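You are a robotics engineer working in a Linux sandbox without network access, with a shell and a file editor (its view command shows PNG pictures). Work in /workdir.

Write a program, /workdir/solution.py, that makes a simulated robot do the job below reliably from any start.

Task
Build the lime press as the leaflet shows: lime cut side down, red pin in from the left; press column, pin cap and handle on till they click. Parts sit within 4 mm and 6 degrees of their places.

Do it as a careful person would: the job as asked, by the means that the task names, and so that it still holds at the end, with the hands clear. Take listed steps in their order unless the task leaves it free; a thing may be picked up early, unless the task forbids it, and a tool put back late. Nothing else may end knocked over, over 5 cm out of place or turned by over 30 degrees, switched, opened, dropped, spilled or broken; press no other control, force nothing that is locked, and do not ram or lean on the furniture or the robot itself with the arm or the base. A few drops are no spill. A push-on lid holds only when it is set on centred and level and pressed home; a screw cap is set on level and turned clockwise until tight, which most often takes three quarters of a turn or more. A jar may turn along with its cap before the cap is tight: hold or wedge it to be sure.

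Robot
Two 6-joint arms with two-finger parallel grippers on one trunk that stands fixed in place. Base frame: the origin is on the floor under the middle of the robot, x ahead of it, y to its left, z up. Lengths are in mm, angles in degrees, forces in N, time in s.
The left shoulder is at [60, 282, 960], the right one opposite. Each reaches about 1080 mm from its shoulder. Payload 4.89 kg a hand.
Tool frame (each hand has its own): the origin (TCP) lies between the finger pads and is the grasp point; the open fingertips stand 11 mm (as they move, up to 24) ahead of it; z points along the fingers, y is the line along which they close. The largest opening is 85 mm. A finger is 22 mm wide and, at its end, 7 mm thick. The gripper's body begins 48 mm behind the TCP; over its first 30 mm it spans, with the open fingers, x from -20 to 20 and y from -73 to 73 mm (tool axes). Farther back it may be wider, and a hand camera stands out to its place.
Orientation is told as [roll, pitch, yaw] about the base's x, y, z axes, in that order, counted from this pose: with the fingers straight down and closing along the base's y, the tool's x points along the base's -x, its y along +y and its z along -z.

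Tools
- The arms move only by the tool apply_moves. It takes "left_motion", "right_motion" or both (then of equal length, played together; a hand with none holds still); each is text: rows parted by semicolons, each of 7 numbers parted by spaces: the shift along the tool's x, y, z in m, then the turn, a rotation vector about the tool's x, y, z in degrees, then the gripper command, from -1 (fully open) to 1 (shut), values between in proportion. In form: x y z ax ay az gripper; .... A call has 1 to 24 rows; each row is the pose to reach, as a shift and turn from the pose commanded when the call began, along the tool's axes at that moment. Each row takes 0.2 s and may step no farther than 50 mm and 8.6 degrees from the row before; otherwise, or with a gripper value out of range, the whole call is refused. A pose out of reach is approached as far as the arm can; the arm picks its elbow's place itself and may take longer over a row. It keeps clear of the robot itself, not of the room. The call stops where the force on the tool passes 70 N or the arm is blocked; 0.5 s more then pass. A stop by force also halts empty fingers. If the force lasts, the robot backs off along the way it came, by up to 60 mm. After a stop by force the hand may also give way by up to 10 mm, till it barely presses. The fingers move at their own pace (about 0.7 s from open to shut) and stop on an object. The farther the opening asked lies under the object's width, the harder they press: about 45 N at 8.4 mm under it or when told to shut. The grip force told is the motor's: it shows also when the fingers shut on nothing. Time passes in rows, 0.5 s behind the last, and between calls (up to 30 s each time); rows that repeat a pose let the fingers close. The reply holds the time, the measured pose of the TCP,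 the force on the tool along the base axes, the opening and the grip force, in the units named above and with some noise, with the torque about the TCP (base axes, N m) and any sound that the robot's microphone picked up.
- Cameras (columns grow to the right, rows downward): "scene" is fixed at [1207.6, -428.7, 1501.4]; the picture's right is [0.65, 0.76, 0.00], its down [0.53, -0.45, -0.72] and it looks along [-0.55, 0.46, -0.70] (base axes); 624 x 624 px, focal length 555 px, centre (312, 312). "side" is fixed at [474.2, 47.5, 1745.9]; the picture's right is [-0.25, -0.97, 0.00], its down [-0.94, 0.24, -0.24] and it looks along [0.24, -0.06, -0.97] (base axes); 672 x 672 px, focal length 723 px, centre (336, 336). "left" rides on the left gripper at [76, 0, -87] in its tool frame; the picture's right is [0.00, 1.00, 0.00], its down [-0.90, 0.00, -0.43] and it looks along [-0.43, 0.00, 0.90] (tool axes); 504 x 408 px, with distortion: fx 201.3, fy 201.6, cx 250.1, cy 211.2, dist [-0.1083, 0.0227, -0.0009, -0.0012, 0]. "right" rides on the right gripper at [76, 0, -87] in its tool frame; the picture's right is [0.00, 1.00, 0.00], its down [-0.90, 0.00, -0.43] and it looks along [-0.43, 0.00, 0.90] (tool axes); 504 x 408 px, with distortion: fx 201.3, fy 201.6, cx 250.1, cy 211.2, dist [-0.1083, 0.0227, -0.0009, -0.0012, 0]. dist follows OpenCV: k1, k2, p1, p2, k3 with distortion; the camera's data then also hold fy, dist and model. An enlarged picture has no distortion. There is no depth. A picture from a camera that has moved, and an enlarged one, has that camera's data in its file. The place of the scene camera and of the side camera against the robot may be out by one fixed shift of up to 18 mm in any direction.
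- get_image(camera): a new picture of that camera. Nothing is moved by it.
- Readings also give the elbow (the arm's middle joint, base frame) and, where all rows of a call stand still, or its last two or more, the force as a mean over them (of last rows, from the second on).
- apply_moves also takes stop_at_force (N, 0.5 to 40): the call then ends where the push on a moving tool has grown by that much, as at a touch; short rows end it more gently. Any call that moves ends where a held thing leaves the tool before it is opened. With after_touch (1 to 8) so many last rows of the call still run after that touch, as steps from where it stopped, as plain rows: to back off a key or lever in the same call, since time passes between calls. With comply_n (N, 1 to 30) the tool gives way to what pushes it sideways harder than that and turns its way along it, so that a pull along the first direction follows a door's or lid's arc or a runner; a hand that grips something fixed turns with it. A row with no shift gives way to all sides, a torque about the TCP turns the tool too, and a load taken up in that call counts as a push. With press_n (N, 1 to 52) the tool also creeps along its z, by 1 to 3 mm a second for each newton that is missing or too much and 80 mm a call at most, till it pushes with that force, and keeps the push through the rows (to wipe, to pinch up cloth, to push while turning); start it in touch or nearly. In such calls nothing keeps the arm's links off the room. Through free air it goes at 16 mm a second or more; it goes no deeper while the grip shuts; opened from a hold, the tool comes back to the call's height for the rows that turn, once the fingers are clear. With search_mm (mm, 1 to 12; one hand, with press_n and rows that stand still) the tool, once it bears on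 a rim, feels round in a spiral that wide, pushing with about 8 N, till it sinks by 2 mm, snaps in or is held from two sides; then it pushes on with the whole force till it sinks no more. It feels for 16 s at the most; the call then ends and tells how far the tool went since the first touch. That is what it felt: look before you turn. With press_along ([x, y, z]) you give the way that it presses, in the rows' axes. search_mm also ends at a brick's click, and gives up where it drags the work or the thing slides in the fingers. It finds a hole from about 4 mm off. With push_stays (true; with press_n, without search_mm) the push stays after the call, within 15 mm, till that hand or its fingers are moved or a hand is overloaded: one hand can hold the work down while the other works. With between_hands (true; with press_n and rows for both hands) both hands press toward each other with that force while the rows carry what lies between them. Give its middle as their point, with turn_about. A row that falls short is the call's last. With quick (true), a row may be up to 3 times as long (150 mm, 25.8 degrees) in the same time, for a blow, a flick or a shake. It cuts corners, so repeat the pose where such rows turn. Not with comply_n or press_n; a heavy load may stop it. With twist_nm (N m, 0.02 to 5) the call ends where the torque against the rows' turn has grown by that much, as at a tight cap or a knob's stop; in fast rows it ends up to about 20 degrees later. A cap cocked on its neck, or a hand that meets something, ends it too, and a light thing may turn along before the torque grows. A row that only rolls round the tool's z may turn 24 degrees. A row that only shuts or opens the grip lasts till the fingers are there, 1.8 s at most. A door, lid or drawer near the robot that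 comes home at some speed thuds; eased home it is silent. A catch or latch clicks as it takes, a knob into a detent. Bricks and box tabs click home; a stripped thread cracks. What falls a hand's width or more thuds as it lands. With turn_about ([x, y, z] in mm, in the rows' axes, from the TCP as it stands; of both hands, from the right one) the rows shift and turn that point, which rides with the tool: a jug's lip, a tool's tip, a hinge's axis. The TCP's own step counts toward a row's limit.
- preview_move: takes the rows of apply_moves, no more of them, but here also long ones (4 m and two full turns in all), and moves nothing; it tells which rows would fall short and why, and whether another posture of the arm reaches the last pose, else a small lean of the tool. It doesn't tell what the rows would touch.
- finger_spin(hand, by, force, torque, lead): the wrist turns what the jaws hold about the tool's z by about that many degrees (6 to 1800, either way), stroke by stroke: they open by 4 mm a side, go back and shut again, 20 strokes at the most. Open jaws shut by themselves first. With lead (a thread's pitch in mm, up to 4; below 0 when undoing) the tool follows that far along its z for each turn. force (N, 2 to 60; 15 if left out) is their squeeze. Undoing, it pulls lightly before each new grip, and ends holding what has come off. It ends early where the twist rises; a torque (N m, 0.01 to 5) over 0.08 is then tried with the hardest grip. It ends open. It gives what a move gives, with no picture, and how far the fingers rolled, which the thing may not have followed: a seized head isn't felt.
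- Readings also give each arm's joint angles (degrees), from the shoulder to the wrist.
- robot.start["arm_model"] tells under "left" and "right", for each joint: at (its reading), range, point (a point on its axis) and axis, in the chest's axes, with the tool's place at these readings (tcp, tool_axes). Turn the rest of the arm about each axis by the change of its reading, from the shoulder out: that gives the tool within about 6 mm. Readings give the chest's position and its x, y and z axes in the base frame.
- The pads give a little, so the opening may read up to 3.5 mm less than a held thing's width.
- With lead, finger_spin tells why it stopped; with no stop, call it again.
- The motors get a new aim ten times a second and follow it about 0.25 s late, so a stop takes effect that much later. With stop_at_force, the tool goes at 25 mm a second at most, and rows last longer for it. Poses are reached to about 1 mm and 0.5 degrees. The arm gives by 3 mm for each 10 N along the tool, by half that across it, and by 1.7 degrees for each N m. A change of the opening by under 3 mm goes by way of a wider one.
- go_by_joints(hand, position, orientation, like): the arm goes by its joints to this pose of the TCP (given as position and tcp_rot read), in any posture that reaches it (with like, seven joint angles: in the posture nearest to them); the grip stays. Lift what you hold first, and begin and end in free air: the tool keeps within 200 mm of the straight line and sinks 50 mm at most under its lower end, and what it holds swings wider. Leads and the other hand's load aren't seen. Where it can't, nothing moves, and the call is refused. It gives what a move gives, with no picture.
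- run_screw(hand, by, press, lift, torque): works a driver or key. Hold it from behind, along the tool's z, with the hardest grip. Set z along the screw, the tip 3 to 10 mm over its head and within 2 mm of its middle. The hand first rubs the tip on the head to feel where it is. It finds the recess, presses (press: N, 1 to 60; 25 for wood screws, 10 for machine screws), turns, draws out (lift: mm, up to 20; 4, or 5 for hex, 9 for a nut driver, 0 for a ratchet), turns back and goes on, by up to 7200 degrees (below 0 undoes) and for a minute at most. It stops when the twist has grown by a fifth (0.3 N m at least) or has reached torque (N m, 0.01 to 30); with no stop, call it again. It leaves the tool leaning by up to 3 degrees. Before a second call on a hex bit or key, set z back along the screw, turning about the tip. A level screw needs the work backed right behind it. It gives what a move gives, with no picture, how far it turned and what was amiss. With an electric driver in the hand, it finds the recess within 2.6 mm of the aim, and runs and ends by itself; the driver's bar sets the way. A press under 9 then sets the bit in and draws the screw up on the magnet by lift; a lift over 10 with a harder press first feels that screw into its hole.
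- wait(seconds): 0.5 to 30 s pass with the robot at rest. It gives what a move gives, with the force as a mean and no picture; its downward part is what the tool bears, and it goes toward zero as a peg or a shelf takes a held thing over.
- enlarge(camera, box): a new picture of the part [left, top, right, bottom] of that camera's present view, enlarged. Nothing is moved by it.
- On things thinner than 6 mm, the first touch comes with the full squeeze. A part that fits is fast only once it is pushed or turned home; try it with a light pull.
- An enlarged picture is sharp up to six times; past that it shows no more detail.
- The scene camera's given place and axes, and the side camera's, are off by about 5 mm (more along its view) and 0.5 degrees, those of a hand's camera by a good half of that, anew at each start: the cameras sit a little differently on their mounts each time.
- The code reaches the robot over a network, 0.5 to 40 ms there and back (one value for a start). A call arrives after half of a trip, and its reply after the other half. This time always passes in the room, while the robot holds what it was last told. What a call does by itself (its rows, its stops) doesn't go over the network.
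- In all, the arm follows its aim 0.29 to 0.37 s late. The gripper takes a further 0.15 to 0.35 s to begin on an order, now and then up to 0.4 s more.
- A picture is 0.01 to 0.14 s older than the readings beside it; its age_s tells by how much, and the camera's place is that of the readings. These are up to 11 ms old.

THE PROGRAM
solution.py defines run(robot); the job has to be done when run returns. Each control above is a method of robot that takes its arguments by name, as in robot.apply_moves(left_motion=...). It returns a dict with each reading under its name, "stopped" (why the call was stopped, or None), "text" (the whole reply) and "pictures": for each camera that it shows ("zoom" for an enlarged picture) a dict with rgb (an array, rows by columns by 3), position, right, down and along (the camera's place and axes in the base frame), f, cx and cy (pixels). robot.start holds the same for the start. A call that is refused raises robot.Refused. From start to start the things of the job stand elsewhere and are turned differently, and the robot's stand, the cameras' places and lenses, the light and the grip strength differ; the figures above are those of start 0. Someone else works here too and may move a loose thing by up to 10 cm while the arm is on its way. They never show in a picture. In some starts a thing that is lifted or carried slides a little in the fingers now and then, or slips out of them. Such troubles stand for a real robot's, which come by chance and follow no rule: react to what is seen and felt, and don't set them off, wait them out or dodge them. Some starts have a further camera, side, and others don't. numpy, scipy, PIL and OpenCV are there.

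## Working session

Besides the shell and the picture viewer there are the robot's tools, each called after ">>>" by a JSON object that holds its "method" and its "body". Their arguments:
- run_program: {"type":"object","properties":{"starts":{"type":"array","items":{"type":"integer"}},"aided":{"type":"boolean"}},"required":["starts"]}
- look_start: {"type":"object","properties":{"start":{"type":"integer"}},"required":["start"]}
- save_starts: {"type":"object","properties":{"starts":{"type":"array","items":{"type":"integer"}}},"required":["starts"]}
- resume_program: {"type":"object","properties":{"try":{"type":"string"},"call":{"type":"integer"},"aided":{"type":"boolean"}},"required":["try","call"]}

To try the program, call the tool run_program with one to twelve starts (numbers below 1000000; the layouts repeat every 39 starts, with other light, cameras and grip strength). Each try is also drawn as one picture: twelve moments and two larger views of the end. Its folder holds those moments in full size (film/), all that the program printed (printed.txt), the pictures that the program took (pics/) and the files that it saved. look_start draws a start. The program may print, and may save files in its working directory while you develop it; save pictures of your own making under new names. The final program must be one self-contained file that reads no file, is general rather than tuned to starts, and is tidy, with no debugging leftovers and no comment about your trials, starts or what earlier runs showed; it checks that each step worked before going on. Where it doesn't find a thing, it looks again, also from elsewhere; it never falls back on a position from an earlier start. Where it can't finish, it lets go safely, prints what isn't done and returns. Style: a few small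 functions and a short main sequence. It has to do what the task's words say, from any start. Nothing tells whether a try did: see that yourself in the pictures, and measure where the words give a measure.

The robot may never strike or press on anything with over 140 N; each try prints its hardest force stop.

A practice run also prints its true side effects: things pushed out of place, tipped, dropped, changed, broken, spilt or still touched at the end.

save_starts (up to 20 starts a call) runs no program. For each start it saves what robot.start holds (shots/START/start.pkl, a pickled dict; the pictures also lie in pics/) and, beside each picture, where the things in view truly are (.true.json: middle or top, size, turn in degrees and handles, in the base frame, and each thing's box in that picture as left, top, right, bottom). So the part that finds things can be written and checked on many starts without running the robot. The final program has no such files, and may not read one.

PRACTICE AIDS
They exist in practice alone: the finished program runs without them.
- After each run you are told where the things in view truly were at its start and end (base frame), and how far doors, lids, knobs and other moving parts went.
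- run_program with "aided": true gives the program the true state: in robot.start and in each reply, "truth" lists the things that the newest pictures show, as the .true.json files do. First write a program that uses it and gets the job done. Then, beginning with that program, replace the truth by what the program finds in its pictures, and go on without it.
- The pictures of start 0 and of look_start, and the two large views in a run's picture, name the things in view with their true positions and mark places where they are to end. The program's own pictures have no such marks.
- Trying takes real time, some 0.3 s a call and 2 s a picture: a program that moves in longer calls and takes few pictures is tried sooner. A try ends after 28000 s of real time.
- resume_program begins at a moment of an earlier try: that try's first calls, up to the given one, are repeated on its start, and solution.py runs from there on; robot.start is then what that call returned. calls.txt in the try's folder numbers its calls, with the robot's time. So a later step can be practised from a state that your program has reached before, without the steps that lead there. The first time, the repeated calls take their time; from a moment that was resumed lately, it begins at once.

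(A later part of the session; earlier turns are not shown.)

```bash
cd /workdir && cat src/g_cell.py src/h_plan.py
```

```text
# ---------------------------------------------------------------- the robot among the things

ROOM = 12  # mm kept free round a travelling hand
PARKING = {side: shift(360, 285 * sign, 1100) @ DOWN for side, sign in SIDES.items()}


def box_distances(points, boxes):
    """How near the points come to each of the boxes, up to 30 mm."""
    points = points[((points > boxes.min((0, 1)) - 30) & (points < boxes.max((0, 1)) + 30)).all(1), None]
    outside = np.maximum(np.maximum(boxes[:, 0] - points, points - boxes[:, 1]), 0)
    return norm(outside, axis=2).min(0, initial=30)


def clouds(things):
    return [apply(pose, SHAPES[name].cloud) for name, pose in things.items()]


class Cell:
    """The robot and what is known of the things round it."""

    def __init__(self, robot):
        self.link = Link(robot)
        self.hands = {side: Hand(self.link, side) for side in SIDES}
        self.mounts = {side: np.zeros(6) for side in SIDES}
        self.woods = {side: WOOD for side in SIDES}
        self.places = {}  # the poses of the things at rest
        self.sources = {}  # where the parts lay when they were taken
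        self.last_seen = {}  # where the things were that have to be looked for
        self.props = []  # points round the low rests in the trays
        self.failed = []  # the tool's poses in which it did not get hold of a part
        self.built = ["base"]
        self.table = 0
        self.surveys = 0

    @property
    def missing(self):
        return [name for name in JOINTS if name not in self.built]

    def other(self, hand):
        return next(h for h in self.hands.values() if h is not hand)

    def things(self):
        return {**self.places, **{h.load: h.pose @ h.hold for h in self.hands.values() if h.load}}

    def points(self, *names):
        return np.vstack(clouds({name: self.places[name] for name in names}))

    def all_but(self, name):
        return self.points(*[other for other in self.places if other != name])

    def lose(self, name):
        self.last_seen[name] = self.places.pop(name)

    def between_trays(self):
        return np.mean([self.places[side + " tray"][:3, 3] for side in SIDES], 0)

    def view(self, hand, picture, name=None):
        """The picture as a view of the named thing, which the hands and the other things may hide."""
        view = View(hand.side, picture, self.mounts, self.woods)
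        bodies = [(hand_shape(round(self.other(hand).gap)), self.other(hand).pose)]
        bodies += [(SHAPES[n], pose) for n, pose in self.things().items() if name and n != name]
        screens = [apply(pose, shape.triangles) for shape, pose in bodies
                   if view.covers(view.project(apply(pose, shape.cloud))).any()]
        fingers = apply(hand.pose, hand_shape(round(hand.gap)).triangles[:FINGER_TRIANGLES])
        view.screens = np.concatenate([fingers, *screens])
        return view

    def look(self, hand, name):
        return self.view(hand, hand.picture(apply(self.things()[name], SHAPES[name].points)), name)

    def obstacles(self, hand):
        """Points on the other hand and on all things but this hand's load."""
        other = self.other(hand)
        things = {name: pose for name, pose in self.things().items() if name != hand.load}
        return np.vstack([apply(other.pose, hand_shape(round(other.gap)).cloud), *clouds(things)])

    def clearances(self, hand, pose, boxes, obstacles):
        """How near each of the boxes (in the tool frame), and last the wrist, comes to the obstacles or the table."""
        local = apply(inv(pose), obstacles)
        lowest = pose[2, 3] + (boxes * pose[2, :3]).min(1).sum(1) - self.table
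        wrist = min(norm(obstacles[::5] - joint, axis=1).min() for joint in wrist_joints(hand.side, pose)) - 65
        return np.r_[np.minimum(box_distances(local, boxes), lowest), wrist]

    def blocked(self, hand, poses):
        """For each pose, whether the hand or its load would come too near to anything there."""
        boxes = np.concatenate([hand_boxes(hand.gap), hand_boxes(hand.gap if hand.load else hand.asked_gap)])
        if hand.load:
            load = apply(hand.hold, SHAPES[hand.load].points)
            load = np.vstack([load, load - SAGS.get(hand.load, 0) * hand.pose[2, :3]])
            boxes = np.concatenate([boxes, [(load.min(0), load.max(0))]])
        obstacles = self.obstacles(hand)
        return np.array([self.clearances(hand, pose, boxes, obstacles).min() < ROOM for pose in poses])

    def vantage(self, hand, pose):
        """The pose, raised till the hand is free and drawn in till the arm reaches it."""
        for rise in range(0, 300, 8):
            if not self.blocked(hand, [hand.within_reach(raised(pose, rise))]):
                return hand.within_reach(raised(pose, rise))
        raise Trouble(f"no room for the {hand.side} hand")

    def travel(self, hand, goal):
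        """Go to the goal, rising over what stands in the way; a load is carried slowly and no higher than needed."""
        line = [hand.aim, *between(hand.side, hand.aim, goal, 24 if hand.load else 46)]
        heights = np.array([pose[2, 3] for pose in line])
        if hand.load:
            heights[1:-1] = heights.min()
        for _ in range(40):
            heights = np.minimum(np.maximum.accumulate(heights), np.maximum.accumulate(heights[::-1])[::-1])
            path = [hand.within_reach(raised(pose, height - pose[2, 3]), 4) for pose, height in zip(line, heights)]
            blocked = self.blocked(hand, path)
            if not blocked.any():
                tops = [raised(pose, top - pose[2, 3]) for pose, top in zip(path, maximum_filter1d(heights, 3))]
                return hand.move(*[hand.within_reach(pose, 4) for pose in tops[:1] + tops + tops[-1:]], goal)
            heights += 10 * blocked
        raise Trouble(f"no way for the {hand.side} hand")

    def park(self, hand):
        if distance(hand.pose, PARKING[hand.side]) > 20:
            self.travel(hand, PARKING[hand.side])

    def two_views(self, hand, name, pose):
        """Views of the thing from both sides of that pose of the hand."""
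        sides = sorted((pose @ shift(0, y, 0) for y in (50, -50)), key=lambda p: distance(p, hand.pose))
        views = []
        for side in sides:
            self.travel(hand, self.vantage(hand, side))
            views.append(self.look(hand, name))
        return views


# ---------------------------------------------------------------- choosing grasps

class Plan(NamedTuple):
    hand: Hand
    grasp: Grasp
    part: np.ndarray  # the twin of the part's pose that the grasp is meant for
    stopover: np.ndarray = None  # the tool's pose in which it sets the part down, unless it takes it to its seat


class Slide(NamedTuple):
    cost: float
    hand: Hand = None
    grasp: Grasp = None
    path: list = ()  # of the base
    degrees: float = 0


def grasps(grip):
    """The grip at each of its yaws and leans; leaning, the fingers' lower corners keep their height."""
    for yaw, lean in itertools.product(grip.yaws, grip.leans):
        corner = 11 * np.sin(np.radians(lean))
        tip = shift(grip.tip) @ turn(Z, yaw) @ shift(corner, 0, abs(corner))
        yield Grasp(tip @ upright(0, lean) @ shift(0, 0, -fingertip(grip.width)), grip.width)


def awkwardness(cell, hand, pose, gap, rise, obstacles):
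    """How bad a pose is to take or leave a part in, coming from that much higher; over 100 where it won't do."""
    slant, spare = np.degrees(np.arccos(np.clip(-pose[2, 2], -1, 1))), 1 if hand.load else 6
    if slant > 73 or not (hand.reaches(pose, spare + 3) and hand.reaches(raised(pose, rise), spare)):
        return np.inf
    room = cell.clearances(hand, raised(pose, 1.5), hand_boxes(gap), obstacles)
    tips, fingers, rest = room[:2].min(), room[2:6].min(), room[6:].min()
    stretch, _, roll = posture(hand.side, pose)
    crowding = np.maximum(0, [4 - tips, 6 - fingers, (20 - rest) / 3]) ** 2 / 4
    apart = norm(wrist_joints(hand.side, pose)[:, :2] - PARKING[cell.other(hand).side][:2, 3], axis=1).min()
    strain = (max(0, stretch - 740) / 28) ** 2 + (max(0, 220 - apart) / 10) ** 2 + (roll / 120) ** 2
    strain += (slant / 20) ** 2 + max(0, -SIDES[hand.side] * pose[1, 3] - 80) / 40
    failures = sum(distance(pose, failed) < 25 and angle(pose[:3, 0], failed[:3, 0]) < 40 for failed in cell.failed)
    return strain + crowding.sum() + 12 * failures + 100 * (room.min() <= 0 or rest < 3)


def seat(cell, name):
    joint = JOINTS[name]
    return cell.places[joint.parent] @ shift(joint.place)


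def is_seated(cell, name):
    miss = difference(nearest_twin(name, seat(cell, name), cell.places[name]), cell.places[name])
    return norm(miss[:3]) < 3.5 and norm(miss[3:] * leeway(name, 1, 1)[3:]) < 5.5


def way_in(cell, name):
    joint = JOINTS[name]
    return cell.places[joint.parent][:3, :3] @ joint.way


def best_twin(cell, hand, name, pose, grasp, rise, obstacles=None):
    """Of the part's poses that equal this one, the least awkward for that grasp: its awkwardness and the pose."""
    obstacles = np.vstack(clouds({**cell.places, name: pose})) if obstacles is None else obstacles
    options = [pose @ twin for twin in twins(name)]
    costs = [awkwardness(cell, hand, option @ grasp.pose, grasp.opening, rise, obstacles) for option in options]
    return min(costs), options[np.argmin(costs)]


def fouls_press(cell, tool, width):
    """Whether the fingers, shut to that width in that pose of the tool, would touch what has been built."""
    return box_distances(apply(inv(tool), cell.points(*cell.built)), hand_boxes(width)[:4]).min() <= 0


def is_hemmed_in(cell, name):
    """Whether the part lies close to something that stands on the base."""
    outline = KDTree(cell.points(name)[:, :2])
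    return any(outline.query(cell.points(other)[:, :2])[0].min() < 30 for other in cell.built[1:])


def way_past(cell, hand, name, grasp):
    """How far aside the part has to be lifted, so that it and the hand get past whatever juts out over them."""
    tool, part, others = cell.places[name] @ grasp.pose, cell.points(name), KDTree(cell.all_but(name))

    def cost(aside):
        steps = [aside * min(1, rise / 25) + rise * Z for rise in range(8, 140, 9)]
        room = [(others.query(part + step, distance_upper_bound=5)[0].min(),
                 cell.clearances(hand, shift(step) @ tool, hand_boxes(grasp.opening), others.data).min())
                for step in steps]
        return norm(aside) / 10 + ((5 - np.minimum(room, 5)) ** 2).sum()

    asides = [aside for aside in lattice(X, Y, 36, 12) if hand.reaches(shift(aside + 45 * Z) @ tool, 4)]
    return min(asides, key=cost) if asides and is_hemmed_in(cell, name) else np.zeros(3)


def best_seat(cell, hand, name, grasp):
    joint = JOINTS[name]
    return best_twin(cell, hand, name, seat(cell, name), grasp, 15 - joint.way[2] * joint.stroke)


def hands_for(cell, name):
    return [cell.hands[side] for side in {"pin": ["left"], "cap": ["right"]}.get(name, SIDES)]


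def plan_pick(cell, name):
    """The plan by which one hand takes the part straight to its seat, or None."""
    least, plan = 60, None
    for hand, grasp in itertools.product(hands_for(cell, name), grasps(GRIPS[name])):
        cost, pose = best_twin(cell, hand, name, cell.places[name], grasp, 45)
        if cost < least and not fouls_press(cell, pose @ grasp.pose, grasp.width):
            if (cost := cost + best_seat(cell, hand, name, grasp)[0]) < least:
                least, plan = cost, Plan(hand, grasp, pose)
    LOG("plan", name, plan and (plan.hand.side, round(float(least), 1), round(angle((plan.part @ plan.grasp.pose)[:3, 2], -Z))))
    return plan


def pinches(name):
    """Grasps from all round the part, each with a cost for how little of the pads would touch it."""
    flips, corners = ((0,), (0,)) if name in ROUND_ABOUT else ((0, 180), (0, -7, 7))
    for across, width, middles in PINCHES[name]:
        for middle, flip, corner, lean in itertools.product(middles, flips, corners, range(0, 360, 10)):
            line = frame(Rotation.align_vectors([across], [Y])[0].as_matrix(), middle) @ turn(Z, flip) @ turn(Y, lean)
            back = shift(corner, 0, 6 - abs(corner) / 3 - fingertip(width))
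            x, y, z = apply(inv(line @ back), SHAPES[name].cloud).T
            proud = abs(y[(abs(x) < 11) & (abs(y) < width / 2 + 10) & (z < fingertip(width))]) - width / 2
            if (proud > -1.5).sum() > 5 and proud.max() < 1.5:
                for cant in (0,) if width > 14 else (0, -13, 13):  # what is thin can be pinched a little askew
                    weakness = 60 / (proud > -1.5).sum() + 10 * (width < 7) + 5 * abs(cant) / width + abs(corner)
                    yield weakness, Grasp(line @ turn(X, cant) @ back, width)


def tilt(name, ups):
    """How far the part is from lying as it has to go in, with these of its directions up."""
    axis = ROUND_ABOUT.get(name, Z)
    return abs(np.degrees(np.arccos((ups @ axis).clip(-1, 1))) - angle(axis, Z))


@functools.cache
def toppling(name):
    """Directions all round the part, and the tilt at which it comes to rest when it is let go with each of them up."""
    z, points = np.linspace(-1, 1, 4000), SHAPES[name].points[::3] - SHAPES[name].cloud.mean(0)
    around = np.arange(len(z)) * np.pi * (3 - 5 ** 0.5)
    ups = KDTree(np.c_[np.sqrt(1 - z * z) * np.cos(around), np.sqrt(1 - z * z) * np.sin(around), z])
    heights, near = -(ups.data @ points.T).min(1), ups.query(ups.data, 30)[1]
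    lower = near[np.arange(len(z)), heights[near].argmin(1)]
    for _ in range(6):
        lower = lower[lower]
    return ups, tilt(name, ups.data[lower])


LEANING = np.array([upright(0, lean) @ turn(X, cant) for cant, most in ((0, 70), (-40, 65), (40, 65))
                    for lean in range(-most, most + 1, 5)])


def landings(name, grasp, lying, care):
    """Poses of the tool that set the part down on the origin, each with a cost for how askew it will lie."""
    parts, ups, (directions, rests) = LEANING @ inv(grasp.pose), LEANING[:, 2, :3], toppling(name)
    feet = (SHAPES[name].points[::4] @ parts[:, 2, :3].T).min(0) + parts[:, 2, 3]
    middles = parts[:, :3, :3] @ SHAPES[name].middle + parts[:, :3, 3]
    falls = np.maximum(0, feet + 4 - (hand_boxes(grasp.opening) * ups[:, None, None]).min(2).sum(2).min(1))
    ends = rests[directions.query(parts[:, 2, :3], 12)[1]]
    futile = ((ends > 35) * (40 + 150 * (abs(ends - tilt(name, lying[2, :3])) < 20))).mean(1)
    costs = care * (1.3 * tilt(name, parts[:, 2, :3]) + futile) + falls / 12
    costs += 8 * np.arccos(-ups[:, 2]) ** 2 + 12 * abs(ups[:, 1]) + (middles[:, 2] - feet) / 12
    costs[falls > (25 if name == "lime" else 3)] = np.inf  # to tip onto its cut side, the lime has to fall a little
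    return [(costs[i], shift(*-middles[i, :2], falls[i] - feet[i]) @ LEANING[i]) for i in np.argsort(costs)[:5]]


def standing_round(cell, name, avoid=()):
    """The ground plan of the other things, as far as they rise from the table, and of the points to avoid."""
    points = cell.all_but(name)
    return KDTree(np.vstack([points[points[:, 2] > cell.table + 8], *avoid])[:, :2])


def free_spots(cell, name, standing):
    """The best spots on the table or in a tray to set the part down on, each with a cost."""
    spots, floors = [], KDTree(cell.points("left tray", "right tray")[:, :2])
    for x, y in itertools.product(range(-120, 106, 15), range(-400, 401, 20)):
        spot = cell.between_trays() + (x, y, 0)
        room = standing.query(spot[:2])[0]
        stretch = min(posture(hand.side, shift(spot) @ DOWN)[0] for hand in hands_for(cell, name))
        cost = (max(0, 80 - room) + max(0, -60 - x)) / 8 + abs(spot[1]) / 100 + max(0, stretch - 740) / 4
        spots += [(cost, spot + 5 * Z * (floors.query(spot[:2])[0] < 8))] * int(room > 25)
    chosen = []
    for cost, spot in sorted(spots, key=lambda pair: pair[0]):
        if all(norm(spot - other) > 35 for _, other in chosen):
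            chosen.append((cost, spot))
    return chosen[:16]


def relays(cell, name, care):
    """The ways to take the part as it lies and set it down on the origin, each with a cost, the best ones first."""
    options, everything = [], cell.points(*cell.places)
    for spare in (13, 6):
        for (weakness, grasp), hand in itertools.product(pinches(name), cell.hands.values()):
            cost, pose = best_twin(cell, hand, name, cell.places[name], grasp._replace(spare=spare), 45, everything)
            if cost < 40 and not fouls_press(cell, pose @ grasp.pose, grasp.width):
                options += [(cost + weakness + askew, Plan(hand, grasp._replace(spare=spare), pose, landing))
                            for askew, landing in landings(name, grasp, pose, care)]
        if options:
            break
    return sorted(options, key=lambda pair: pair[0])


def plan_relay(cell, name, avoid=()):
    """The plan that sets the part down on a spot free of things and of those points, nearly as it has to go in."""
    least, plan = np.inf, None
    care = 0.04 if is_hemmed_in(cell, name) else 1  # to get it out, a good hold matters more than how it lands
    obstacles, standing = cell.all_but(name), standing_round(cell, name, [*cell.props, *avoid])
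    spots, outline, front = free_spots(cell, name, standing), SHAPES[name].cloud[::8], ROUND_ABOUT.get(name, X)
    for cost, (hand, grasp, pose, landing) in relays(cell, name, care)[:300]:
        for tool in (turn(Z, yaw) @ landing for yaw in range(0, 360, 15)):
            part = tool @ inv(grasp.pose)
            turned = care * angle(part[:3, :3] @ front, seat(cell, name)[:3, :3] @ front) / 10 * (1 - front[2])
            for extra, spot in itertools.takewhile(lambda pair: cost + turned + pair[0] < least, spots):
                if standing.query((apply(part, outline) + spot)[:, :2], distance_upper_bound=8)[0].min() > 8:
                    strain = awkwardness(cell, hand, shift(spot) @ tool, grasp.opening, 40, obstacles)
                    if strain < min(40, least - cost - turned - extra):
                        least, plan = cost + turned + extra + strain, Plan(hand, grasp, pose, shift(spot) @ tool)
    if not plan:
        cell.lose(name)
        raise Trouble(f"no hand can take the {name} as it lies")
    LOG("relay", name, plan.hand.side, round(least), "w", plan.grasp.width, "lean", round(angle((plan.part @ plan.grasp.pose)[:3, 2], -Z)), round(angle(plan.stopover[:3, 2], -Z)), "to", (plan.stopover @ inv(plan.grasp.pose))[:3, 3], "up", (plan.stopover @ inv(plan.grasp.pose))[2, :3])
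    return plan


def plan_push(cell, name, place):
    """The hand and its pose from which to push on a part that is in."""
    options = [(*best_twin(cell, hand, name, place, grasp, 15), hand, grasp)
               for hand, grasp in itertools.product(hands_for(cell, name), grasps(PUSHES[name]))]
    cost, pose, hand, grasp = min(options, key=lambda option: option[0])
    if cost > 100:
        raise Trouble(f"no hand can push on the {name}")
    return hand, pose @ grasp.pose


def workable(base, farthest=945):
    """Whether the base faces the robot and stands near enough for the hands to get at all its joints."""
    return abs(heading(base[:3, 0])) < 30 and base[0, 3] < farthest


def base_path(base, middle, degrees):
    """Poses of the base as it is drawn to that middle and then turned."""
    draw = np.r_[middle - base[:2, 3], 0]
    drawn = [shift(share * draw) @ base for share in np.linspace(0, 1, int(norm(draw) / 8) + 2)]
    return drawn + [drawn[-1] @ turn(Z, a) for a in np.linspace(0, degrees, int(abs(degrees) / 4) + 1)[1:]]


def slide_poses(path, grasp, degrees):
    """The tool's poses that take the base along the path; the fingers have some play before they bite."""
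    bite = shift(31, 0, 0) @ turn(Z, 11 * np.sign(degrees)) @ shift(-31, 0, 0)
    bitten = [pose @ bite if degrees else shift(-10, 0, 0) @ pose for pose in path]
    return [pose @ grasp.pose for pose in (path[0], *bitten, path[-1])]


def slide_costs(things, base, ways):
    """How bad each way of sliding the base to each place between the trays is for the things round it."""
    trays = {name: pose for name, pose in things.items() if "tray" in name}
    parts = np.vstack(clouds({name: pose for name, pose in things.items() if name not in trays}))
    rims, (tray_x, tray_y, _) = np.vstack(clouds(trays))[:, :2], np.mean([p[:3, 3] for p in trays.values()], 0)
    outline = np.array([[(-a, -b, 0), (a, b, 20)] for a, b in ((71, 55), (81, 51), (85, 41))])
    for x, (holds, degrees) in itertools.product(np.arange(base[0, 3] + 60, tray_x - 90, -10), ways):
        width, y = max((min(norm(rims - (x, tray_y + dy), axis=1).min(), 100) - abs(dy) / 20, tray_y + dy)
                       for dy in range(-24, 25, 2))
        path = base_path(base, (x, y), degrees)
        room = min(box_distances(apply(inv(pose), parts), outline).min() for pose in path[1::2])
        cost = abs(x - base[0, 3]) / 150 + max(0, x - 800) / 20 + max(0, 12 - room)
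        cost += max(0, 96 - width) / 2 * bool(degrees) + 25 * (not workable(path[-1]))
        yield cost, holds, path, degrees


def plan_slide(cell):
    """The slide that comes nearest to bringing the base within easy reach, its front to the robot."""
    base, best = cell.places["base"], Slide(50)
    things = {name: pose for name, pose in cell.places.items() if name != "base"}
    askew, obstacles = heading(base[:3, 0]), np.vstack(clouds(things))
    ways = [(list(grasps(grip)), sense * (-sense * askew % 360)) for sense, grip in WRENCHES.items()]
    hollow = shift(JOINTS["beaker"].place[0], 0, 0) @ turn(Z, -askew)
    ways.append(([grasp._replace(pose=hollow @ grasp.pose) for grasp in grasps(HOOK)], 0))
    for cost, holds, path, degrees in sorted(slide_costs(things, base, ways), key=lambda option: option[0]):
        for hand, grasp in itertools.product(cell.hands.values(), holds):
            poses = slide_poses(path[::4] + path[-1:], grasp, degrees)
            if cost < best.cost and abs(np.diff([posture(hand.side, pose)[2] for pose in poses])).max() < 90:
                strain = max(awkwardness(cell, hand, pose, grasp.width, 30, obstacles) for pose in poses)
                if cost + strain / 2 < best.cost:
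                    best = Slide(cost + strain / 2, hand, grasp, path, degrees)
    LOG("slide", round(best.cost, 1), best.hand and (best.hand.side, best.grasp.width, (best.path[-1] - base)[:2, 3], round(best.degrees)))
    return best


def lane(cell):
    """Points all over the ground that the base needs to be drawn near and turned."""
    start, end = cell.places["base"][:3, 3], cell.between_trays() - 80 * X
    return np.vstack([middle + lattice(X, Y, 92, 8) for middle in np.linspace(start, end, 6)])
```

```bash
cd /workdir && cat src/i_look.py
```

```text
# ---------------------------------------------------------------- looking

SURE = 0.3  # the agreement from which a fit is believed


def survey(cell):
    """Wide views of the table; each survey looks from other places than the one before."""
    ahead, outward = [(0, 190), (40, 290), (-40, 130)][cell.surveys % 3]
    cell.surveys += 1
    views = []
    for x, lean in ((520, 0), (650, 8), (780, 20)):
        for hand in cell.hands.values():
            eye = np.array([x + ahead, outward * SIDES[hand.side], 1150])
            cell.travel(hand, cell.vantage(hand, shift(eye - (upright(0, lean) @ CAMERA)[:3, 3]) @ upright(0, lean)))
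        for hand, part in itertools.product(cell.hands.values(), ([0, 15, 309, 265], [195, 15, 504, 265])):
            views.append(cell.view(hand, hand.enlarge(part)))
    for hand in cell.hands.values():
        cell.park(hand)
    return views


def search_area(cell, name):
    """The ranges of x and y in which to look for the thing, and the heights on which it may stand."""
    if "base" not in cell.places:
        return ((400, 1100), (-300, 300)), [cell.table] if cell.table else range(680, 821, 20)
    x, y, z = cell.places["base"][:3, 3]
    if name == "leaflet":
        return ((x + 80, x + 400), (y - 150, y + 150)), [z]
    if "tray" in name:
        return ((x - 200, x + 200), sorted(y + SIDES[name.split()[0]] * np.array([100, 350]))), [z]
    x, y, _ = cell.between_trays()
    return ((x - 165, x + 280), (y - 520, y + 520)), [z + (5 if name in IN_TRAYS else 2.5)]


def search_for(cell, name, views=()):
    """Find the thing on the table, in these views or else in new ones; tells the views that showed it."""
    cell.places.pop(name, None)
    for fresh in (not views, True, True):
        views = survey(cell) if fresh else views
        pose = find(name, views, *search_area(cell, name), cell.places)
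        if pose is not None:
            cell.places[name] = pose
            TRUTH(cell, name)
            return views
    raise Trouble(f"the {name} is nowhere to be seen")


def views_round(cell, spot, points, name):
    """Views of the points from all round that spot, by both hands."""
    views = []
    for hand in cell.hands.values():
        side = SIDES[hand.side]
        cell.park(cell.other(hand))
        aim = np.array([min(spot[0] - 30, 740), side * max(side * spot[1] + 50, -100), cell.table])
        for yaw, lean in ((0, 25), (-90, 20), (0, -15), (90, 20), (130, 0)):
            camera = upright(side * yaw, lean) @ CAMERA @ turn(X, 12)
            pose = shift(aim - 290 * camera[:3, 2] - camera[:3, 3]) @ upright(side * yaw, lean)
            cell.travel(hand, cell.vantage(hand, raised(pose, max(0, cell.table + 205 - pose[2, 3]))))
            views.append(cell.view(hand, hand.picture(points), name))
    return views


def calibrate(cell):
    """Look at the base from all round, to learn how the cameras sit on the hands and how high the table is."""
    base = cell.places["base"]
    views = views_round(cell, base[:3, 3], apply(base, SHAPES["base"].points), "base")
    reaches = (14, 12, 10, 8, 6, 4, 3, 2, 1.5, 1, 1, 0.7, 0.7, 0.7)
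    base, = fit_together([SHAPES["base"]], [base], [(10, 10, 15, 0, 0, 5)], [views], reaches, SIDES)
    LOG("calibrated", cell.mounts, [round(agreement(SHAPES["base"], base, [v]), 2) for v in views])
    if min(agreement(SHAPES["base"], base, [v for v in views if v.camera == side]) for side in SIDES) < 0.4:
        raise Trouble("the cameras' views of the base do not agree")
    cell.places["base"], cell.table = base, base[2, 3]
    TRUTH(cell, "base")


def learn_wood(cell, views):
    """See what colour each camera gives the wood, where the table is bare beyond the trays."""
    for side, sign in SIDES.items():
        ground = cell.places["base"][:3, 3] + (50, 400 * sign, 0) + lattice(X, Y, 80, 10)[None]
        tints = [sample(v.tints(), v.project(ground))[v.covers(v.project(ground))] for v in views if v.camera == side]
        cell.woods[side] = tuple(np.median(np.vstack(tints), 0)[:2])
    LOG("wood", np.array(list(cell.woods.values())).ravel().round(2).tolist())


def find_wall(cell, views):
    """The y at which the table ends on the right, against the wall."""
    x, y, z = cell.places["right tray"][:3, 3]
    grid = np.stack(np.meshgrid(x + np.arange(-120, 121, 4), y - np.arange(200, 600, 4), [z]), -1)[:, :, 0]
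    wood = colour_map(views, "wood", grid, grid.reshape(-1, 3), []).mean(1)
    return grid[np.flatnonzero(wood > 0.4 * wood.max())[-1], 0, 1]


def find_everything(cell):
    views = search_for(cell, "base")
    cell.table = cell.places["base"][2, 3]
    learn_wood(cell, views)
    views = search_for(cell, "leaflet", views)
    calibrate(cell)
    for name in list(LOOKS)[1:]:
        views = search_for(cell, name, views)
    cell.props = cell.points("pin", "lever")
    cell.hands["right"].wall = find_wall(cell, views)
    LOG("wall", cell.hands["right"].wall)


def in_joint(cell, name, views):
    """The best fit of the part, a little askew, on its way into its seat."""
    tilts = [seat(cell, name) @ nudge((0, 0, 0, a, b, 0)) for a in range(-18, 19, 6) for b in range(-18, 19, 6)]
    shifts = np.outer(np.arange(0, JOINTS[name].stroke + 6, 3), -way_in(cell, name))
    return search(SHAPES[name], tilts, views, shifts, 3, leeway(name, 4, 8))


def study(cell, name, pose):
    """Look from all round for the part, however it lies: widely round that pose, and closely if doubt remains."""
    shape = SHAPES[name]
    for reach in (150, 20 + shape.size / 4):
        middle = apply(pose, shape.middle)
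        views = views_round(cell, middle, middle + (reach + shape.size / 3) * np.array([X, -X, Y, -Y, Z / 2]), name)
        spot = np.r_[middle[:2], cell.table]
        guesses = [pose, find(name, views, [(v - reach, v + reach) for v in spot[:2]], [cell.table + 2.5], cell.places)]
        guesses += [in_joint(cell, name, views)] if JOINTS[name].parent in cell.built else []
        pose = find_fallen(name, views, spot, reach, cell.places, [guess for guess in guesses if guess is not None])
        support = agreement(shape, pose, views)
        LOG("studied", name, apply(pose, shape.middle), "up", pose[2, :3], round(support, 2))
        if support < SURE / 2 or support > 1.5 * SURE and name not in (*TELLTALES, "lime"):
            break
    if support > SURE:
        cell.places[name] = pose
        TRUTH(cell, name)
    return support > SURE


def find_again(cell, name):
    """Find a part that has fallen or been moved: round where it was, or else wherever its colour shows."""
    if study(cell, name, cell.last_seen[name]):
        return
    area, (floor,) = search_area(cell, name)
    for _ in range(2):
        for _, poses in itertools.islice(candidates(name, survey(cell), area, floor, cell.places), 2):
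            if study(cell, name, poses[0]):
                return
        for other in JOINTS.keys() & cell.places.keys() - set(cell.built):
            if LOOKS[other].colour == LOOKS[name].colour:  # the one may have been taken for the other
                cell.lose(other)
    raise Lost(f"the {name} is nowhere to be seen")


def hover(cell, name, pose, least=45):
    """That pose of the tool, raised till the fingertips are well over the part."""
    top = apply(cell.places[name], SHAPES[name].points)[:, 2].max()
    return raised(pose, max(least, top + 40 - pose[2, 3]))


def accept(cell, name, pose, views):
    """Take the pose as the thing's place if each view bears it out; else the thing counts as lost."""
    support = [agreement(SHAPES[name], pose, [view]) for view in views]
    LOG("  seen", name, difference(cell.places[name], pose), np.round(support, 2))
    if np.mean(support) > SURE and min(support) > SURE / 2:
        cell.places[name] = pose
        TRUTH(cell, name)
        return True
    cell.lose(name)
    return False


def locate(cell, hand, name, pose):
    """Look closely at a loose thing from round that pose of the hand; tells whether it is there."""
    views, known = cell.two_views(hand, name, pose), cell.places[name]
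    spot = (*apply(known, LOOKS[name].heart)[:2], apply(known, SHAPES[name].points)[:, 2].min())
    level = max((known @ twin for twin in twins(name)), key=lambda option: option[2, 2])
    rests = [] if name in cell.last_seen else resting(name)
    guesses = [known] + [shift(spot) @ turn(Z, heading(level[:3, 0])) @ rest for rest in rests]
    found = search(SHAPES[name], guesses, views, lattice(X, Y, 10, 2), 2, leeway(name, 4, 4))
    if name in TELLTALES and distance(found, known) > 7:  # if it was moved, it may have been turned round too
        cell.lose(name)
    return name in cell.places and accept(cell, name, nearest_twin(name, found, known), views)


def confirm(cell, hand, name):
    """A last look before the fingers go down: the thing has to be where it was seen."""
    shape, known, views = SHAPES[name], cell.places[name], [cell.look(hand, name)]
    found = search(shape, [known], views, lattice(X, Y, 16, 2), 2, leeway(name, (2, 2, 0.3), 0.3))
    LOG("  confirm", name, difference(known, found), round(agreement(shape, found, views), 2))
    if distance(found, known) > 3 or agreement(shape, found, views) < 0.6 * SURE:
        cell.lose(name)
        raise Trouble(f"the {name} is no longer where it was")


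def relocate_press(cell, before):
    """Find the base anew; what is built on it has gone along, and hides which way round it stands."""
    cell.places = before
    base = before["base"]
    parts = {name: inv(base) @ cell.places.pop(name) for name in cell.built}
    try:
        search_for(cell, "base")
        found = cell.places["base"]
        base = found @ turn(Z, 180 * (len(parts) > 1 and angle(found[:3, 0], base[:3, 0]) > 90))
    finally:
        cell.places.update({name: base @ place for name, place in parts.items()})


def refresh(cell, hand, name, pose):
    """Look at a part of the press from round that pose of the hand, to have its place as this hand sees it."""
    views, before = cell.two_views(hand, name, pose), dict(cell.places)
    spread = leeway(name, 1.5, np.array([0.2, 3 if name == "lever" else 0.2, 1]))
    if not accept(cell, name, search(SHAPES[name], [before[name]], views, lattice(X, Y, 8, 1), 1, spread), views):
        relocate_press(cell, before)
        raise Trouble(f"the {name} was not where it had been")


def pinch_point(hand):
    """The tool's axes, set in the middle of where the pads touch the load."""
    points = apply(hand.hold, SHAPES[hand.load].cloud)
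    points = points[(abs(points[:, 0]) < 13) & (points[:, 2] < fingertip(hand.gap) + 2)]
    if not len(points):
        raise Trouble(f"the {hand.load} has slid out from between the pads")
    return hand.pose @ shift(points[abs(points[:, 1]) > abs(points[:, 1]).max() - 1.5].mean(0) * (1, 0, 1))


def gauge(cell, hand):
    """See how the load sits in the hand that has just taken it."""
    shape, tool, views = SHAPES[hand.load], hand.pose, [cell.look(hand, hand.load)]
    shifts = lattice(tool[:3, 0], tool[:3, 1], 1.5, 0.5)
    held = search(shape, [tool @ hand.hold], views, shifts, 1, leeway(hand.load, 0.7, 0.5))
    LOG("  gauged", hand.load, difference(tool, held @ inv(hand.hold)), round(agreement(shape, held, views), 2))
    hand.hold, hand.imprint = inv(tool) @ held, Imprint(shape, held, views[0])


def regauge(cell, hand):
    """See whether the load has slid or swung in the hand since."""
    name, shape, pads = hand.load, hand.imprint, pinch_point(hand)
    views, held = [cell.look(hand, name)], hand.pose @ hand.hold
    kept = fit(shape, held, views, leeway(name, 0.5, 0.5), (1.5, 1, 0.7, 0.7))
    swing = name != "lime"  # whose outline does not show a tilt
    swung = [pads @ turn(Y, a) @ inv(pads) @ held for a in sorted(range(-24 * swing, 24 * swing + 1, 3), key=abs)]
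    slid = search(shape, swung, views, np.outer(np.arange(-40, 11), Z), 1.5, leeway(name, 1, 2 * swing))
    support = [agreement(shape, pose, views) for pose in (kept, slid)]
    LOG("  held", name, *[difference(pads, pose @ inv(held) @ pads) for pose in (kept, slid)], np.round(support, 2))
    if max(support) < 0.8 * SURE:
        raise Trouble(f"the {name} is not seen in the hand")
    hand.hold = inv(hand.pose) @ (slid if support[1] > support[0] + 0.06 else kept)
```

```bash
cd /workdir && cat src/j_steps.py; cat sv.py; cat x_drop.py
```

```text
# ---------------------------------------------------------------- the steps

ATTEMPTS = 6


def grab(cell, hand, name, grasp, aside):
    """Come down on the part, from that far aside, and shut the fingers on it."""
    goal = cell.places[name] @ grasp.pose
    hand.asked_gap = grasp.opening
    cell.travel(hand, hand.within_reach(hover(cell, name, shift(aside) @ withdrawn(goal, 40), 5)))
    confirm(cell, hand, name)
    hand.move(withdrawn(goal, 40), step=20)
    hand.feel(goal, 8)
    SAY(hand, "at", difference(goal, hand.pose))
    if (hand.pose - goal)[2, 3] > 3:
        raise Trouble(f"the fingers met something on their way to the {name}")
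    hand.set_gap(SOFT_GAPS.get(name, max(0, grasp.width - 9)))
    SAY(hand, "shut")
    if not hand.grips(name, grasp.width):
        raise Trouble(f"the fingers missed the {name}")
    hold = inv(hand.pose) @ cell.places.pop(name)
    hand.load, hand.hold, hand.width = name, shift(0, inv(grasp.pose)[1, 3] - hold[1, 3], 0) @ hold, grasp.width
    gauge(cell, hand)


def short_of_seat(cell, hand):
    return (seat(cell, hand.load) - hand.pose @ hand.hold)[:3, 3] @ way_in(cell, hand.load)


def draw_out(cell, hand):
    """Draw the load back out of its joint."""
    back = JOINTS[hand.load].stroke + 8 - short_of_seat(cell, hand)
    hand.move(shift(-back * way_in(cell, hand.load)) @ hand.aim, step=8)


def at_seat(cell, hand, name, grasp, back):
    """The tool's pose that holds the part so far back from its seat."""
    cost, pose = best_seat(cell, hand, name, grasp)
    if cost == np.inf:
        raise Trouble(f"the {name} cannot be brought to its place as it is held")
    return shift(-back * way_in(cell, name)) @ pose @ grasp.pose


def look_at_seat(cell, hand, name, grasp):
    """Look at the part's seat with the hand turned as it will be there."""
    outlook = raised(at_seat(cell, hand, name, grasp, JOINTS[name].stroke), 20)
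    behind_fingers = max(0, -(inv(outlook) @ seat(cell, name))[0, 3])
    refresh(cell, hand, JOINTS[name].parent, outlook @ shift(-behind_fingers, 0, 0))


@contextlib.contextmanager
def trying(cell, pose):
    """Remembers that pose of the tool if trouble comes of it, so that the next plan goes another way."""
    try:
        yield
    except Trouble:
        cell.failed.append(pose)
        raise


def approach(cell, name, planner):
    """The plan for taking the part, after a close look at it and at its seat by the hand that is to take it."""
    looks = []
    for _ in range(ATTEMPTS):
        if name not in cell.places:
            find_again(cell, name)
            looks = []
        hand, grasp, cell.places[name], stopover = plan = planner(cell, name) or plan_relay(cell, name)
        look = hand, stopover is None
        if look in looks[-1:]:
            return plan
        cell.park(cell.other(hand))
        hand.asked_gap = 85
        if stopover is None:
            look_at_seat(cell, hand, name, grasp)
        with trying(cell, plan.part @ grasp.pose):
            if locate(cell, hand, name, hover(cell, name, plan.part @ grasp.pose)) and look in looks:
                return plan._replace(part=cell.places[name])
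        looks.append(look)
    raise Trouble(f"the {name} could not be made out from close by")


def pick_up(cell, name, planner):
    """Take the part up, or out of its joint; tells the plan."""
    hand, grasp, part, _ = plan = approach(cell, name, planner)
    joined = JOINTS[name].parent in cell.built and distance(part, seat(cell, name)) < JOINTS[name].stroke
    aside = np.zeros(3) if joined else way_past(cell, hand, name, grasp)
    with trying(cell, part @ grasp.pose):
        grab(cell, hand, name, grasp, aside)
    if joined:
        draw_out(cell, hand)
    else:
        cell.sources[name] = hand.pose @ hand.hold
        hand.move(shift(aside + 25 * Z) @ hand.aim, step=10)
    return plan


def let_go(cell, hand):
    """Open the fingers and rise clear."""
    if hand.load:
        cell.places[hand.load], hand.load = hand.pose @ hand.hold, None
    hand.set_gap(min(85, hand.gap + 11))
    hand.move(hand.within_reach(withdrawn(hand.aim, 25)), cell.vantage(hand, withdrawn(hand.aim, 40)), step=15)


def set_down(cell, hand, goal):
    """Leave the load where that pose of the tool has it; it may tip over, so it has to be found again."""
    name = hand.load
    cell.travel(hand, cell.vantage(hand, raised(goal, 30)))
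    hand.feel(raised(goal, -3), 4)
    SAY(hand, "down", difference(goal, hand.pose))
    let_go(cell, hand)
    cell.lose(name)


def inspect(cell, hand, name):
    """Check by sight, from round the hand's pose, that the part sits in its place."""
    views = cell.two_views(hand, name, hand.aim)
    pose = fit(SHAPES[name], seat(cell, name), views, leeway(name, 3, 3))
    if name in cell.last_seen:  # it may have turned over
        pose = right_way_round(name, pose, views)
    if not accept(cell, name, pose, views):
        raise Trouble(f"the {name} is not seen in its place")
    if not is_seated(cell, name):
        cell.lose(name)
        raise Trouble(f"the {name} does not sit right")


def recheck(cell, fallen):
    """The fallen part may have struck the one that went in last; unless it rests on that one, see if that sits."""
    name = cell.built[-1]
    heights = [apply(cell.places[part], SHAPES[part].middle)[2] for part in (name, fallen)]
    if name in JOINTS and name not in CLICKING and heights[0] > heights[1]:
        hand = cell.hands["right"]
        cell.park(cell.other(hand))
        cell.travel(hand, cell.vantage(hand, shift(seat(cell, name)[:3, 3]) @ upright(0, 20) @ shift(0, 0, -100)))
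        cell.built.pop()
        inspect(cell, hand, name)
        cell.built.append(name)


def fetch(cell, name):
    """The hand that has taken the part up for its seat, after stopovers if need be; None if the part sits there."""
    for _ in range(ATTEMPTS):
        if name not in cell.places:
            find_again(cell, name)
            recheck(cell, name)
        if name not in CLICKING and is_seated(cell, name):
            return None
        hand, _, _, stopover = pick_up(cell, name, plan_pick)
        if stopover is None:
            return hand
        set_down(cell, hand, stopover)
    raise Trouble(f"the {name} does not come to lie as it has to")


@contextlib.contextmanager
def touching(cell, name, place):
    """Gives a hand whose fingertips rest on the outer end of a part that is in; draws it off afterwards."""
    (hand, pose), way = plan_push(cell, name, place), way_in(cell, name)
    hand.asked_gap = PUSHES[name].width
    cell.travel(hand, pose)
    hand.feel(shift(20 * way) @ pose, 3)
    SAY(hand, "touching", difference(pose, hand.pose))
    try:
        yield hand
    finally:
        hand.press(way, 1)
        hand.move(shift(-10 * way) @ hand.aim, step=8)


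def line_up(cell, hand):
    """Take the load to its joint's mouth, unless it slides in by itself."""
    name, stroke = hand.load, JOINTS[hand.load].stroke
    cell.travel(hand, at_seat(cell, hand, name, hand.grasp, stroke + 10 + SAGS.get(name, 0)))
    regauge(cell, hand)
    if fouls_press(cell, at_seat(cell, hand, name, hand.grasp, JOINTS[name].fall + 2), hand.gap):
        put_back(cell, hand)
        raise Trouble(f"the {name} has slid too far into the hand")
    hand.settle(at_seat(cell, hand, name, hand.grasp, min(stroke, short_of_seat(cell, hand))), way_in(cell, name))


def is_home(cell, hand):
    if hand.load in CLICKING:
        return cell.link.clicked
    return -4 < short_of_seat(cell, hand) < 3.5 + JOINTS[hand.load].fall


def feel_round(cell, hand):
    """Under a light push, slide the load round its joint's mouth in a spiral till it sinks."""
    way, start = way_in(cell, hand.load), short_of_seat(cell, hand)
    turns = 3.5 * np.sqrt(np.arange(40))
    spiral = 0.16 * turns[:, None] * np.c_[np.cos(turns), np.sin(turns)] @ np.linalg.svd([way])[2][1:]
    for step in np.diff(spiral, axis=0):
        if start - short_of_seat(cell, hand) < 1.5:
            hand.press(way, 3, aside=step)
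            SAY(hand, "round", np.round(inv(seat(cell, hand.load)) @ hand.pose @ hand.hold, 1)[:3, 3])


def push_home(cell, hand, backer=None):
    """Push the load in, no harder than it takes; the backer pushes against it."""
    name, joint, way = hand.load, JOINTS[hand.load], way_in(cell, hand.load)
    short = functools.partial(short_of_seat, cell, hand)

    def press(force):
        if backer:
            backer.press(-way, max(2, force - 2), push_stays=True)
        hand.press(way, force, short())
        SAY(hand, f"press {force}", np.round(inv(seat(cell, name)) @ hand.pose @ hand.hold, 1)[:3, 3])

    hand.feel(shift((short() + 2) * way) @ hand.aim, 4, step=1.5)
    SAY(hand, "feel", np.round(inv(seat(cell, name)) @ hand.pose @ hand.hold, 1)[:3, 3])
    for force in sorted({min(force, joint.force) for force in (4, 8, 14, 20, 26)}):
        while not is_home(cell, hand) and -4 < (before := short()) < (np.inf if force <= 8 else 5):
            press(force)
            if force == 4 and short() > max(before - 1, 3 + joint.fall, joint.stroke - 7):
                feel_round(cell, hand)
            elif before - short() < max(1, before / 6):
                break
            if before - short() < 1:
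                break
    for force in (10, 2) if backer else (2,):
        press(force)
    if not is_home(cell, hand):
        draw_out(cell, hand)
        raise Trouble(f"the {name} did not go home")


def put_back(cell, hand):
    """Leave the load as it lay, but a little apart from whatever it nearly touched there."""
    source, standing = cell.sources[hand.load], standing_round(cell, hand.load)
    outline = apply(source, SHAPES[hand.load].cloud[::4])
    aside = max(lattice(X, Y, 12, 3), key=lambda s: min(standing.query((outline + s)[:, :2])[0].min(), 9) - norm(s) / 4)
    set_down(cell, hand, shift(aside) @ source @ inv(hand.hold))


def recover(cell, keep):
    """After trouble: a hand keeps its load if it may and still has it; else it ends open and clear."""
    for hand in cell.hands.values():
        name, hand.load = hand.load, None
        hand.play([hand.aim] * 2)
        if name and hand.grips(name, hand.width):
            hand.load = name
            if not keep or cell.link.popped or best_seat(cell, hand, name, hand.grasp)[0] > 60:
                put_back(cell, hand)
        elif name or not (hand.gap > 20 and hand.asked_gap and not cell.blocked(hand, [hand.pose])):
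            if name:
                cell.last_seen[name] = hand.pose @ hand.hold
            let_go(cell, hand)


def secure_column(cell):
    """If a catch was heard to let go, draw the column upright by its top and press it home again."""
    if cell.link.popped:
        home, top = seat(cell, "column"), (0, 0, 144)
        hand, pose = plan_push(cell, "column", home)
        cell.park(cell.other(hand))
        leaning = in_joint(cell, "column", cell.two_views(hand, "column", raised(pose, 20)))
        lean = (apply(leaning, top) - apply(home, top)) * (1, 1, 0)
        LOG("lean", lean)
        with touching(cell, "column", shift(lean) @ home) as hand:
            hand.press(-Z, 4)
            hand.move(shift(-lean) @ hand.aim, step=2)
            hand.press(-Z, JOINTS["column"].force)
            SAY(hand, "secured", cell.link.clicked)
        if norm(lean) > 3 and not cell.link.clicked:
            raise Trouble("the column did not click home again")
        cell.link.popped = False


def put_in(cell, hand):
    name, cell.link.clicked = hand.load, False
    line_up(cell, hand)
    with touching(cell, "pin", seat(cell, "pin")) if name == "cap" else contextlib.nullcontext() as backer:
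        push_home(cell, hand, backer)
        if name in CLICKING:
            cell.built.append(name)
            cell.places[name], hand.load = seat(cell, name), None
    let_go(cell, hand)
    if name not in CLICKING:
        inspect(cell, hand, name)
        cell.built.append(name)


def add_part(cell):
    """Put in the next part in the leaflet's order."""
    secure_column(cell)
    if hand := next((hand for hand in cell.hands.values() if hand.load), None):
        cell.park(cell.other(hand))
        look_at_seat(cell, hand, hand.load, hand.grasp)
        put_in(cell, hand)
    elif cell.built == ["base"] and not workable(cell.places["base"]):
        face_front(cell)
    elif name := next(iter(cell.missing), None):
        if hand := fetch(cell, name):
            put_in(cell, hand)
        else:
            cell.built.append(name)


def clear_lane(cell):
    """Set aside the loose parts that stand in the base's way."""
    ground = lane(cell)
    for name in JOINTS:
        if KDTree(ground[:, :2]).query(cell.points(name)[:, :2])[0].min() < 6:
            hand, _, _, stopover = pick_up(cell, name, functools.partial(plan_relay, avoid=ground))
            set_down(cell, hand, stopover)
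            find_again(cell, name)


def drag(hand, poses, degrees):
    """Take the base along these poses of the tool, for as long as the fingers stay down in it."""
    for leg in np.array_split(poses, len(poses) // 5 + 1 if degrees else len(poses)):
        if (hand.pose - poses[0])[2, 3] > 5 or hand.force[2] > 30:
            break
        if degrees:
            hand.move(*leg)
        else:
            hand.press(-Z, 18, aside=(leg[0] - hand.aim)[:3, 3] * (1, 1, 0))
        SAY(hand, "sliding", (hand.pose - leg[-1])[:3, 3], (hand.pose - hand.aim)[:3, 3])
    if not degrees:
        hand.press(-Z, 1)
        SAY(hand, "eased", (hand.pose - hand.aim)[:3, 3])


def slide_base(cell):
    """Draw or turn the base over the table, if that is of use; tells whether it was."""
    _, hand, grasp, path, degrees = plan_slide(cell)
    if not hand or distance(path[0], path[-1]) < 15 and not degrees:
        return False
    cell.park(cell.other(hand))
    refresh(cell, hand, "base", raised(path[0] @ grasp.pose, 70))
    poses = slide_poses(base_path(cell.places["base"], path[-1][:2, 3], degrees), grasp, degrees)
    hand.asked_gap = grasp.width
    cell.travel(hand, raised(poses[0], 35))
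    hand.settle(raised(poses[0], 14), Z)
    confirm(cell, hand, "base")
    hand.feel(raised(hand.aim, -14), 4)
    SAY(hand, "in base", difference(poses[0], hand.pose))
    drag(hand, poses, degrees)
    cell.places["base"] = hand.pose @ inv(grasp.pose)
    hand.move(raised(hand.aim, 40), step=10)
    SAY(hand, "risen", (hand.pose - hand.aim)[:3, 3])
    if not locate(cell, hand, "base", raised(hand.aim, 40)):
        search_for(cell, "base")
    return True


def face_front(cell):
    """Where the base stands back to front or far off, slide it so that the hands get at all its joints."""
    if "base" not in cell.places:
        search_for(cell, "base")
    for name in JOINTS.keys() - cell.places.keys():
        find_again(cell, name)
    if not workable(cell.places["base"]) and plan_slide(cell).cost > 15:  # something is in its way
        clear_lane(cell)
    for _ in range(3):
        if workable(cell.places["base"], 845) or not slide_base(cell):
            break
    if not workable(cell.places["base"]):
        raise Trouble("the hands do not get at the base as it stands")


def persist(cell, step):
    """Do the step, and again after trouble."""
    for attempt in range(ATTEMPTS):
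        try:
            if attempt:
                recover(cell, keep=step is add_part and attempt % 3)
            return step(cell)
        except Trouble as trouble:
            print(f"Trouble: {trouble}.")
    raise Trouble("too many attempts")


def stand_down(cell):
    """Set down what the hands hold and take them clear."""
    for hand in cell.hands.values():
        with contextlib.suppress(Trouble):
            if hand.load:
                put_back(cell, hand)
        with contextlib.suppress(Trouble):
            let_go(cell, hand)
            cell.park(hand)


def run(robot):
    cell = Cell(robot)
    try:
        persist(cell, find_everything)
        persist(cell, face_front)
        while cell.missing:
            persist(cell, add_part)
        persist(cell, secure_column)
        print("The press is built.")
    except (Trouble, Lost, robot.Refused) as trouble:
        print(f"Stopped: {trouble}. Not done:", ", ".join(cell.missing) or "the column's catch")
    stand_down(cell)
"""show logged views: sv.py run t0 t1 [scale]"""
import sys
from dev import *
def load_views(run):
    return pickle.load(open(f'/workdir/runs/{run}/views.pkl','rb'))
def rebuild(v,name='same'):
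    name=v['name'] if name=='same' else name
    p={**v['pic'],'rgb':cv2.imdecode(v['pic']['rgb'],1)[...,::-1].copy()}
    view=View(v['side'],p,v['mounts'],v.get('woods',{s:WOOD for s in SIDES}))
    other='left' if v['side']=='right' else 'right'
    bodies=[(hand_shape(round(v['hands'][other][1])),v['hands'][other][0])]+[(SHAPES[n],q) for n,q in v['things'].items() if name and n!=name]
    screens=[apply(q,s.triangles) for s,q in bodies if view.covers(view.project(apply(q,s.cloud))).any()]
    hp,g=v['hands'][v['side']]
    view.screens=np.concatenate([apply(hp,hand_shape(round(g)).triangles[:FINGER_TRIANGLES]),*screens])
    return view
if __name__=='__main__':
    V=load_views(sys.argv[1]); t0,t1=map(float,sys.argv[2:4]); ims=[]
    for i,v in enumerate(V):
        if t0<=v['clock']<=t1:
            view=rebuild(v)
            im=draw(view,[(SHAPES[v['name']],v['things'][v['name']])] if v['name'] else [],k=1)
            a=np.array(im); cv2.putText(a,'%d t=%.0f %s %s'%(i,v['clock'],v['side'],v['name']),(4,14),0,.5,(0,0,255),1)
            ims.append(a)
    cols=int(sys.argv[4]) if len(sys.argv)>4 else 3
    h=max(a.shape[0] for a in ims); w=max(a.shape[1] for a in ims)
    rows=(len(ims)+cols-1)//cols
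    M=np.zeros((rows*h,cols*w,3),np.uint8)
    for i,a in enumerate(ims): M[i//cols*h:i//cols*h+a.shape[0],i%cols*w:i%cols*w+a.shape[1]]=a
    s=min(1,1600/M.shape[1]); M=cv2.resize(M,None,fx=s,fy=s,interpolation=cv2.INTER_AREA)
    Image.fromarray(M).save('v/sv.png'); print(len(ims),M.shape)

DEV['drops']={}
_play=Hand.play
def _dropping_play(self,poses,**o):
    d=DEV['drops']
    if self.load in d and not o:
        t0=DEV.setdefault(('t0',self.load),DEV['clock'])
        left=int((t0+d[self.load]-DEV['clock'])/0.2)
        if left<len(poses):
            name=self.load; left=max(left,0); d.pop(name); gap=self.asked_gap
            if left and (s:=_play(self,poses[:left])): return s
            self.load=None; self.asked_gap=min(85,self.gap+9); _play(self,(poses[left:]+poses[-1:]*3)[:3]); _play(self,[self.aim]*3); self.asked_gap=gap; _play(self,[self.aim]*2)
            self.load=name; self.link.robot.wait(seconds=2)
            t={t['name']:t for t in self.link.robot.get_image(camera='scene').get('truth',[])}.get(NAMES[name])
            print('INJ',name,'t%.0f'%DEV['clock'],self.pose[:3,3].round(),'->',t and (t['centre'],t['yaw'],t['tilt']))
            raise Trouble('injected')
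    return _play(self,poses,**o)
Hand.play=_dropping_play
_real=_run
def _run(robot):
    rng=np.random.default_rng(int(abs(np.sum(robot.start['pictures']['scene']['rgb'],dtype=np.int64))%100000))
    DEV['drops']={n:rng.uniform(1.5,7) for n in rng.choice(['pin','cap','handle','lime'],NDROPS,replace=False)}
    DEV['drops']['lever']=rng.uniform(3,7)
    _real(robot)
NDROPS=1
TMAX=2200
```

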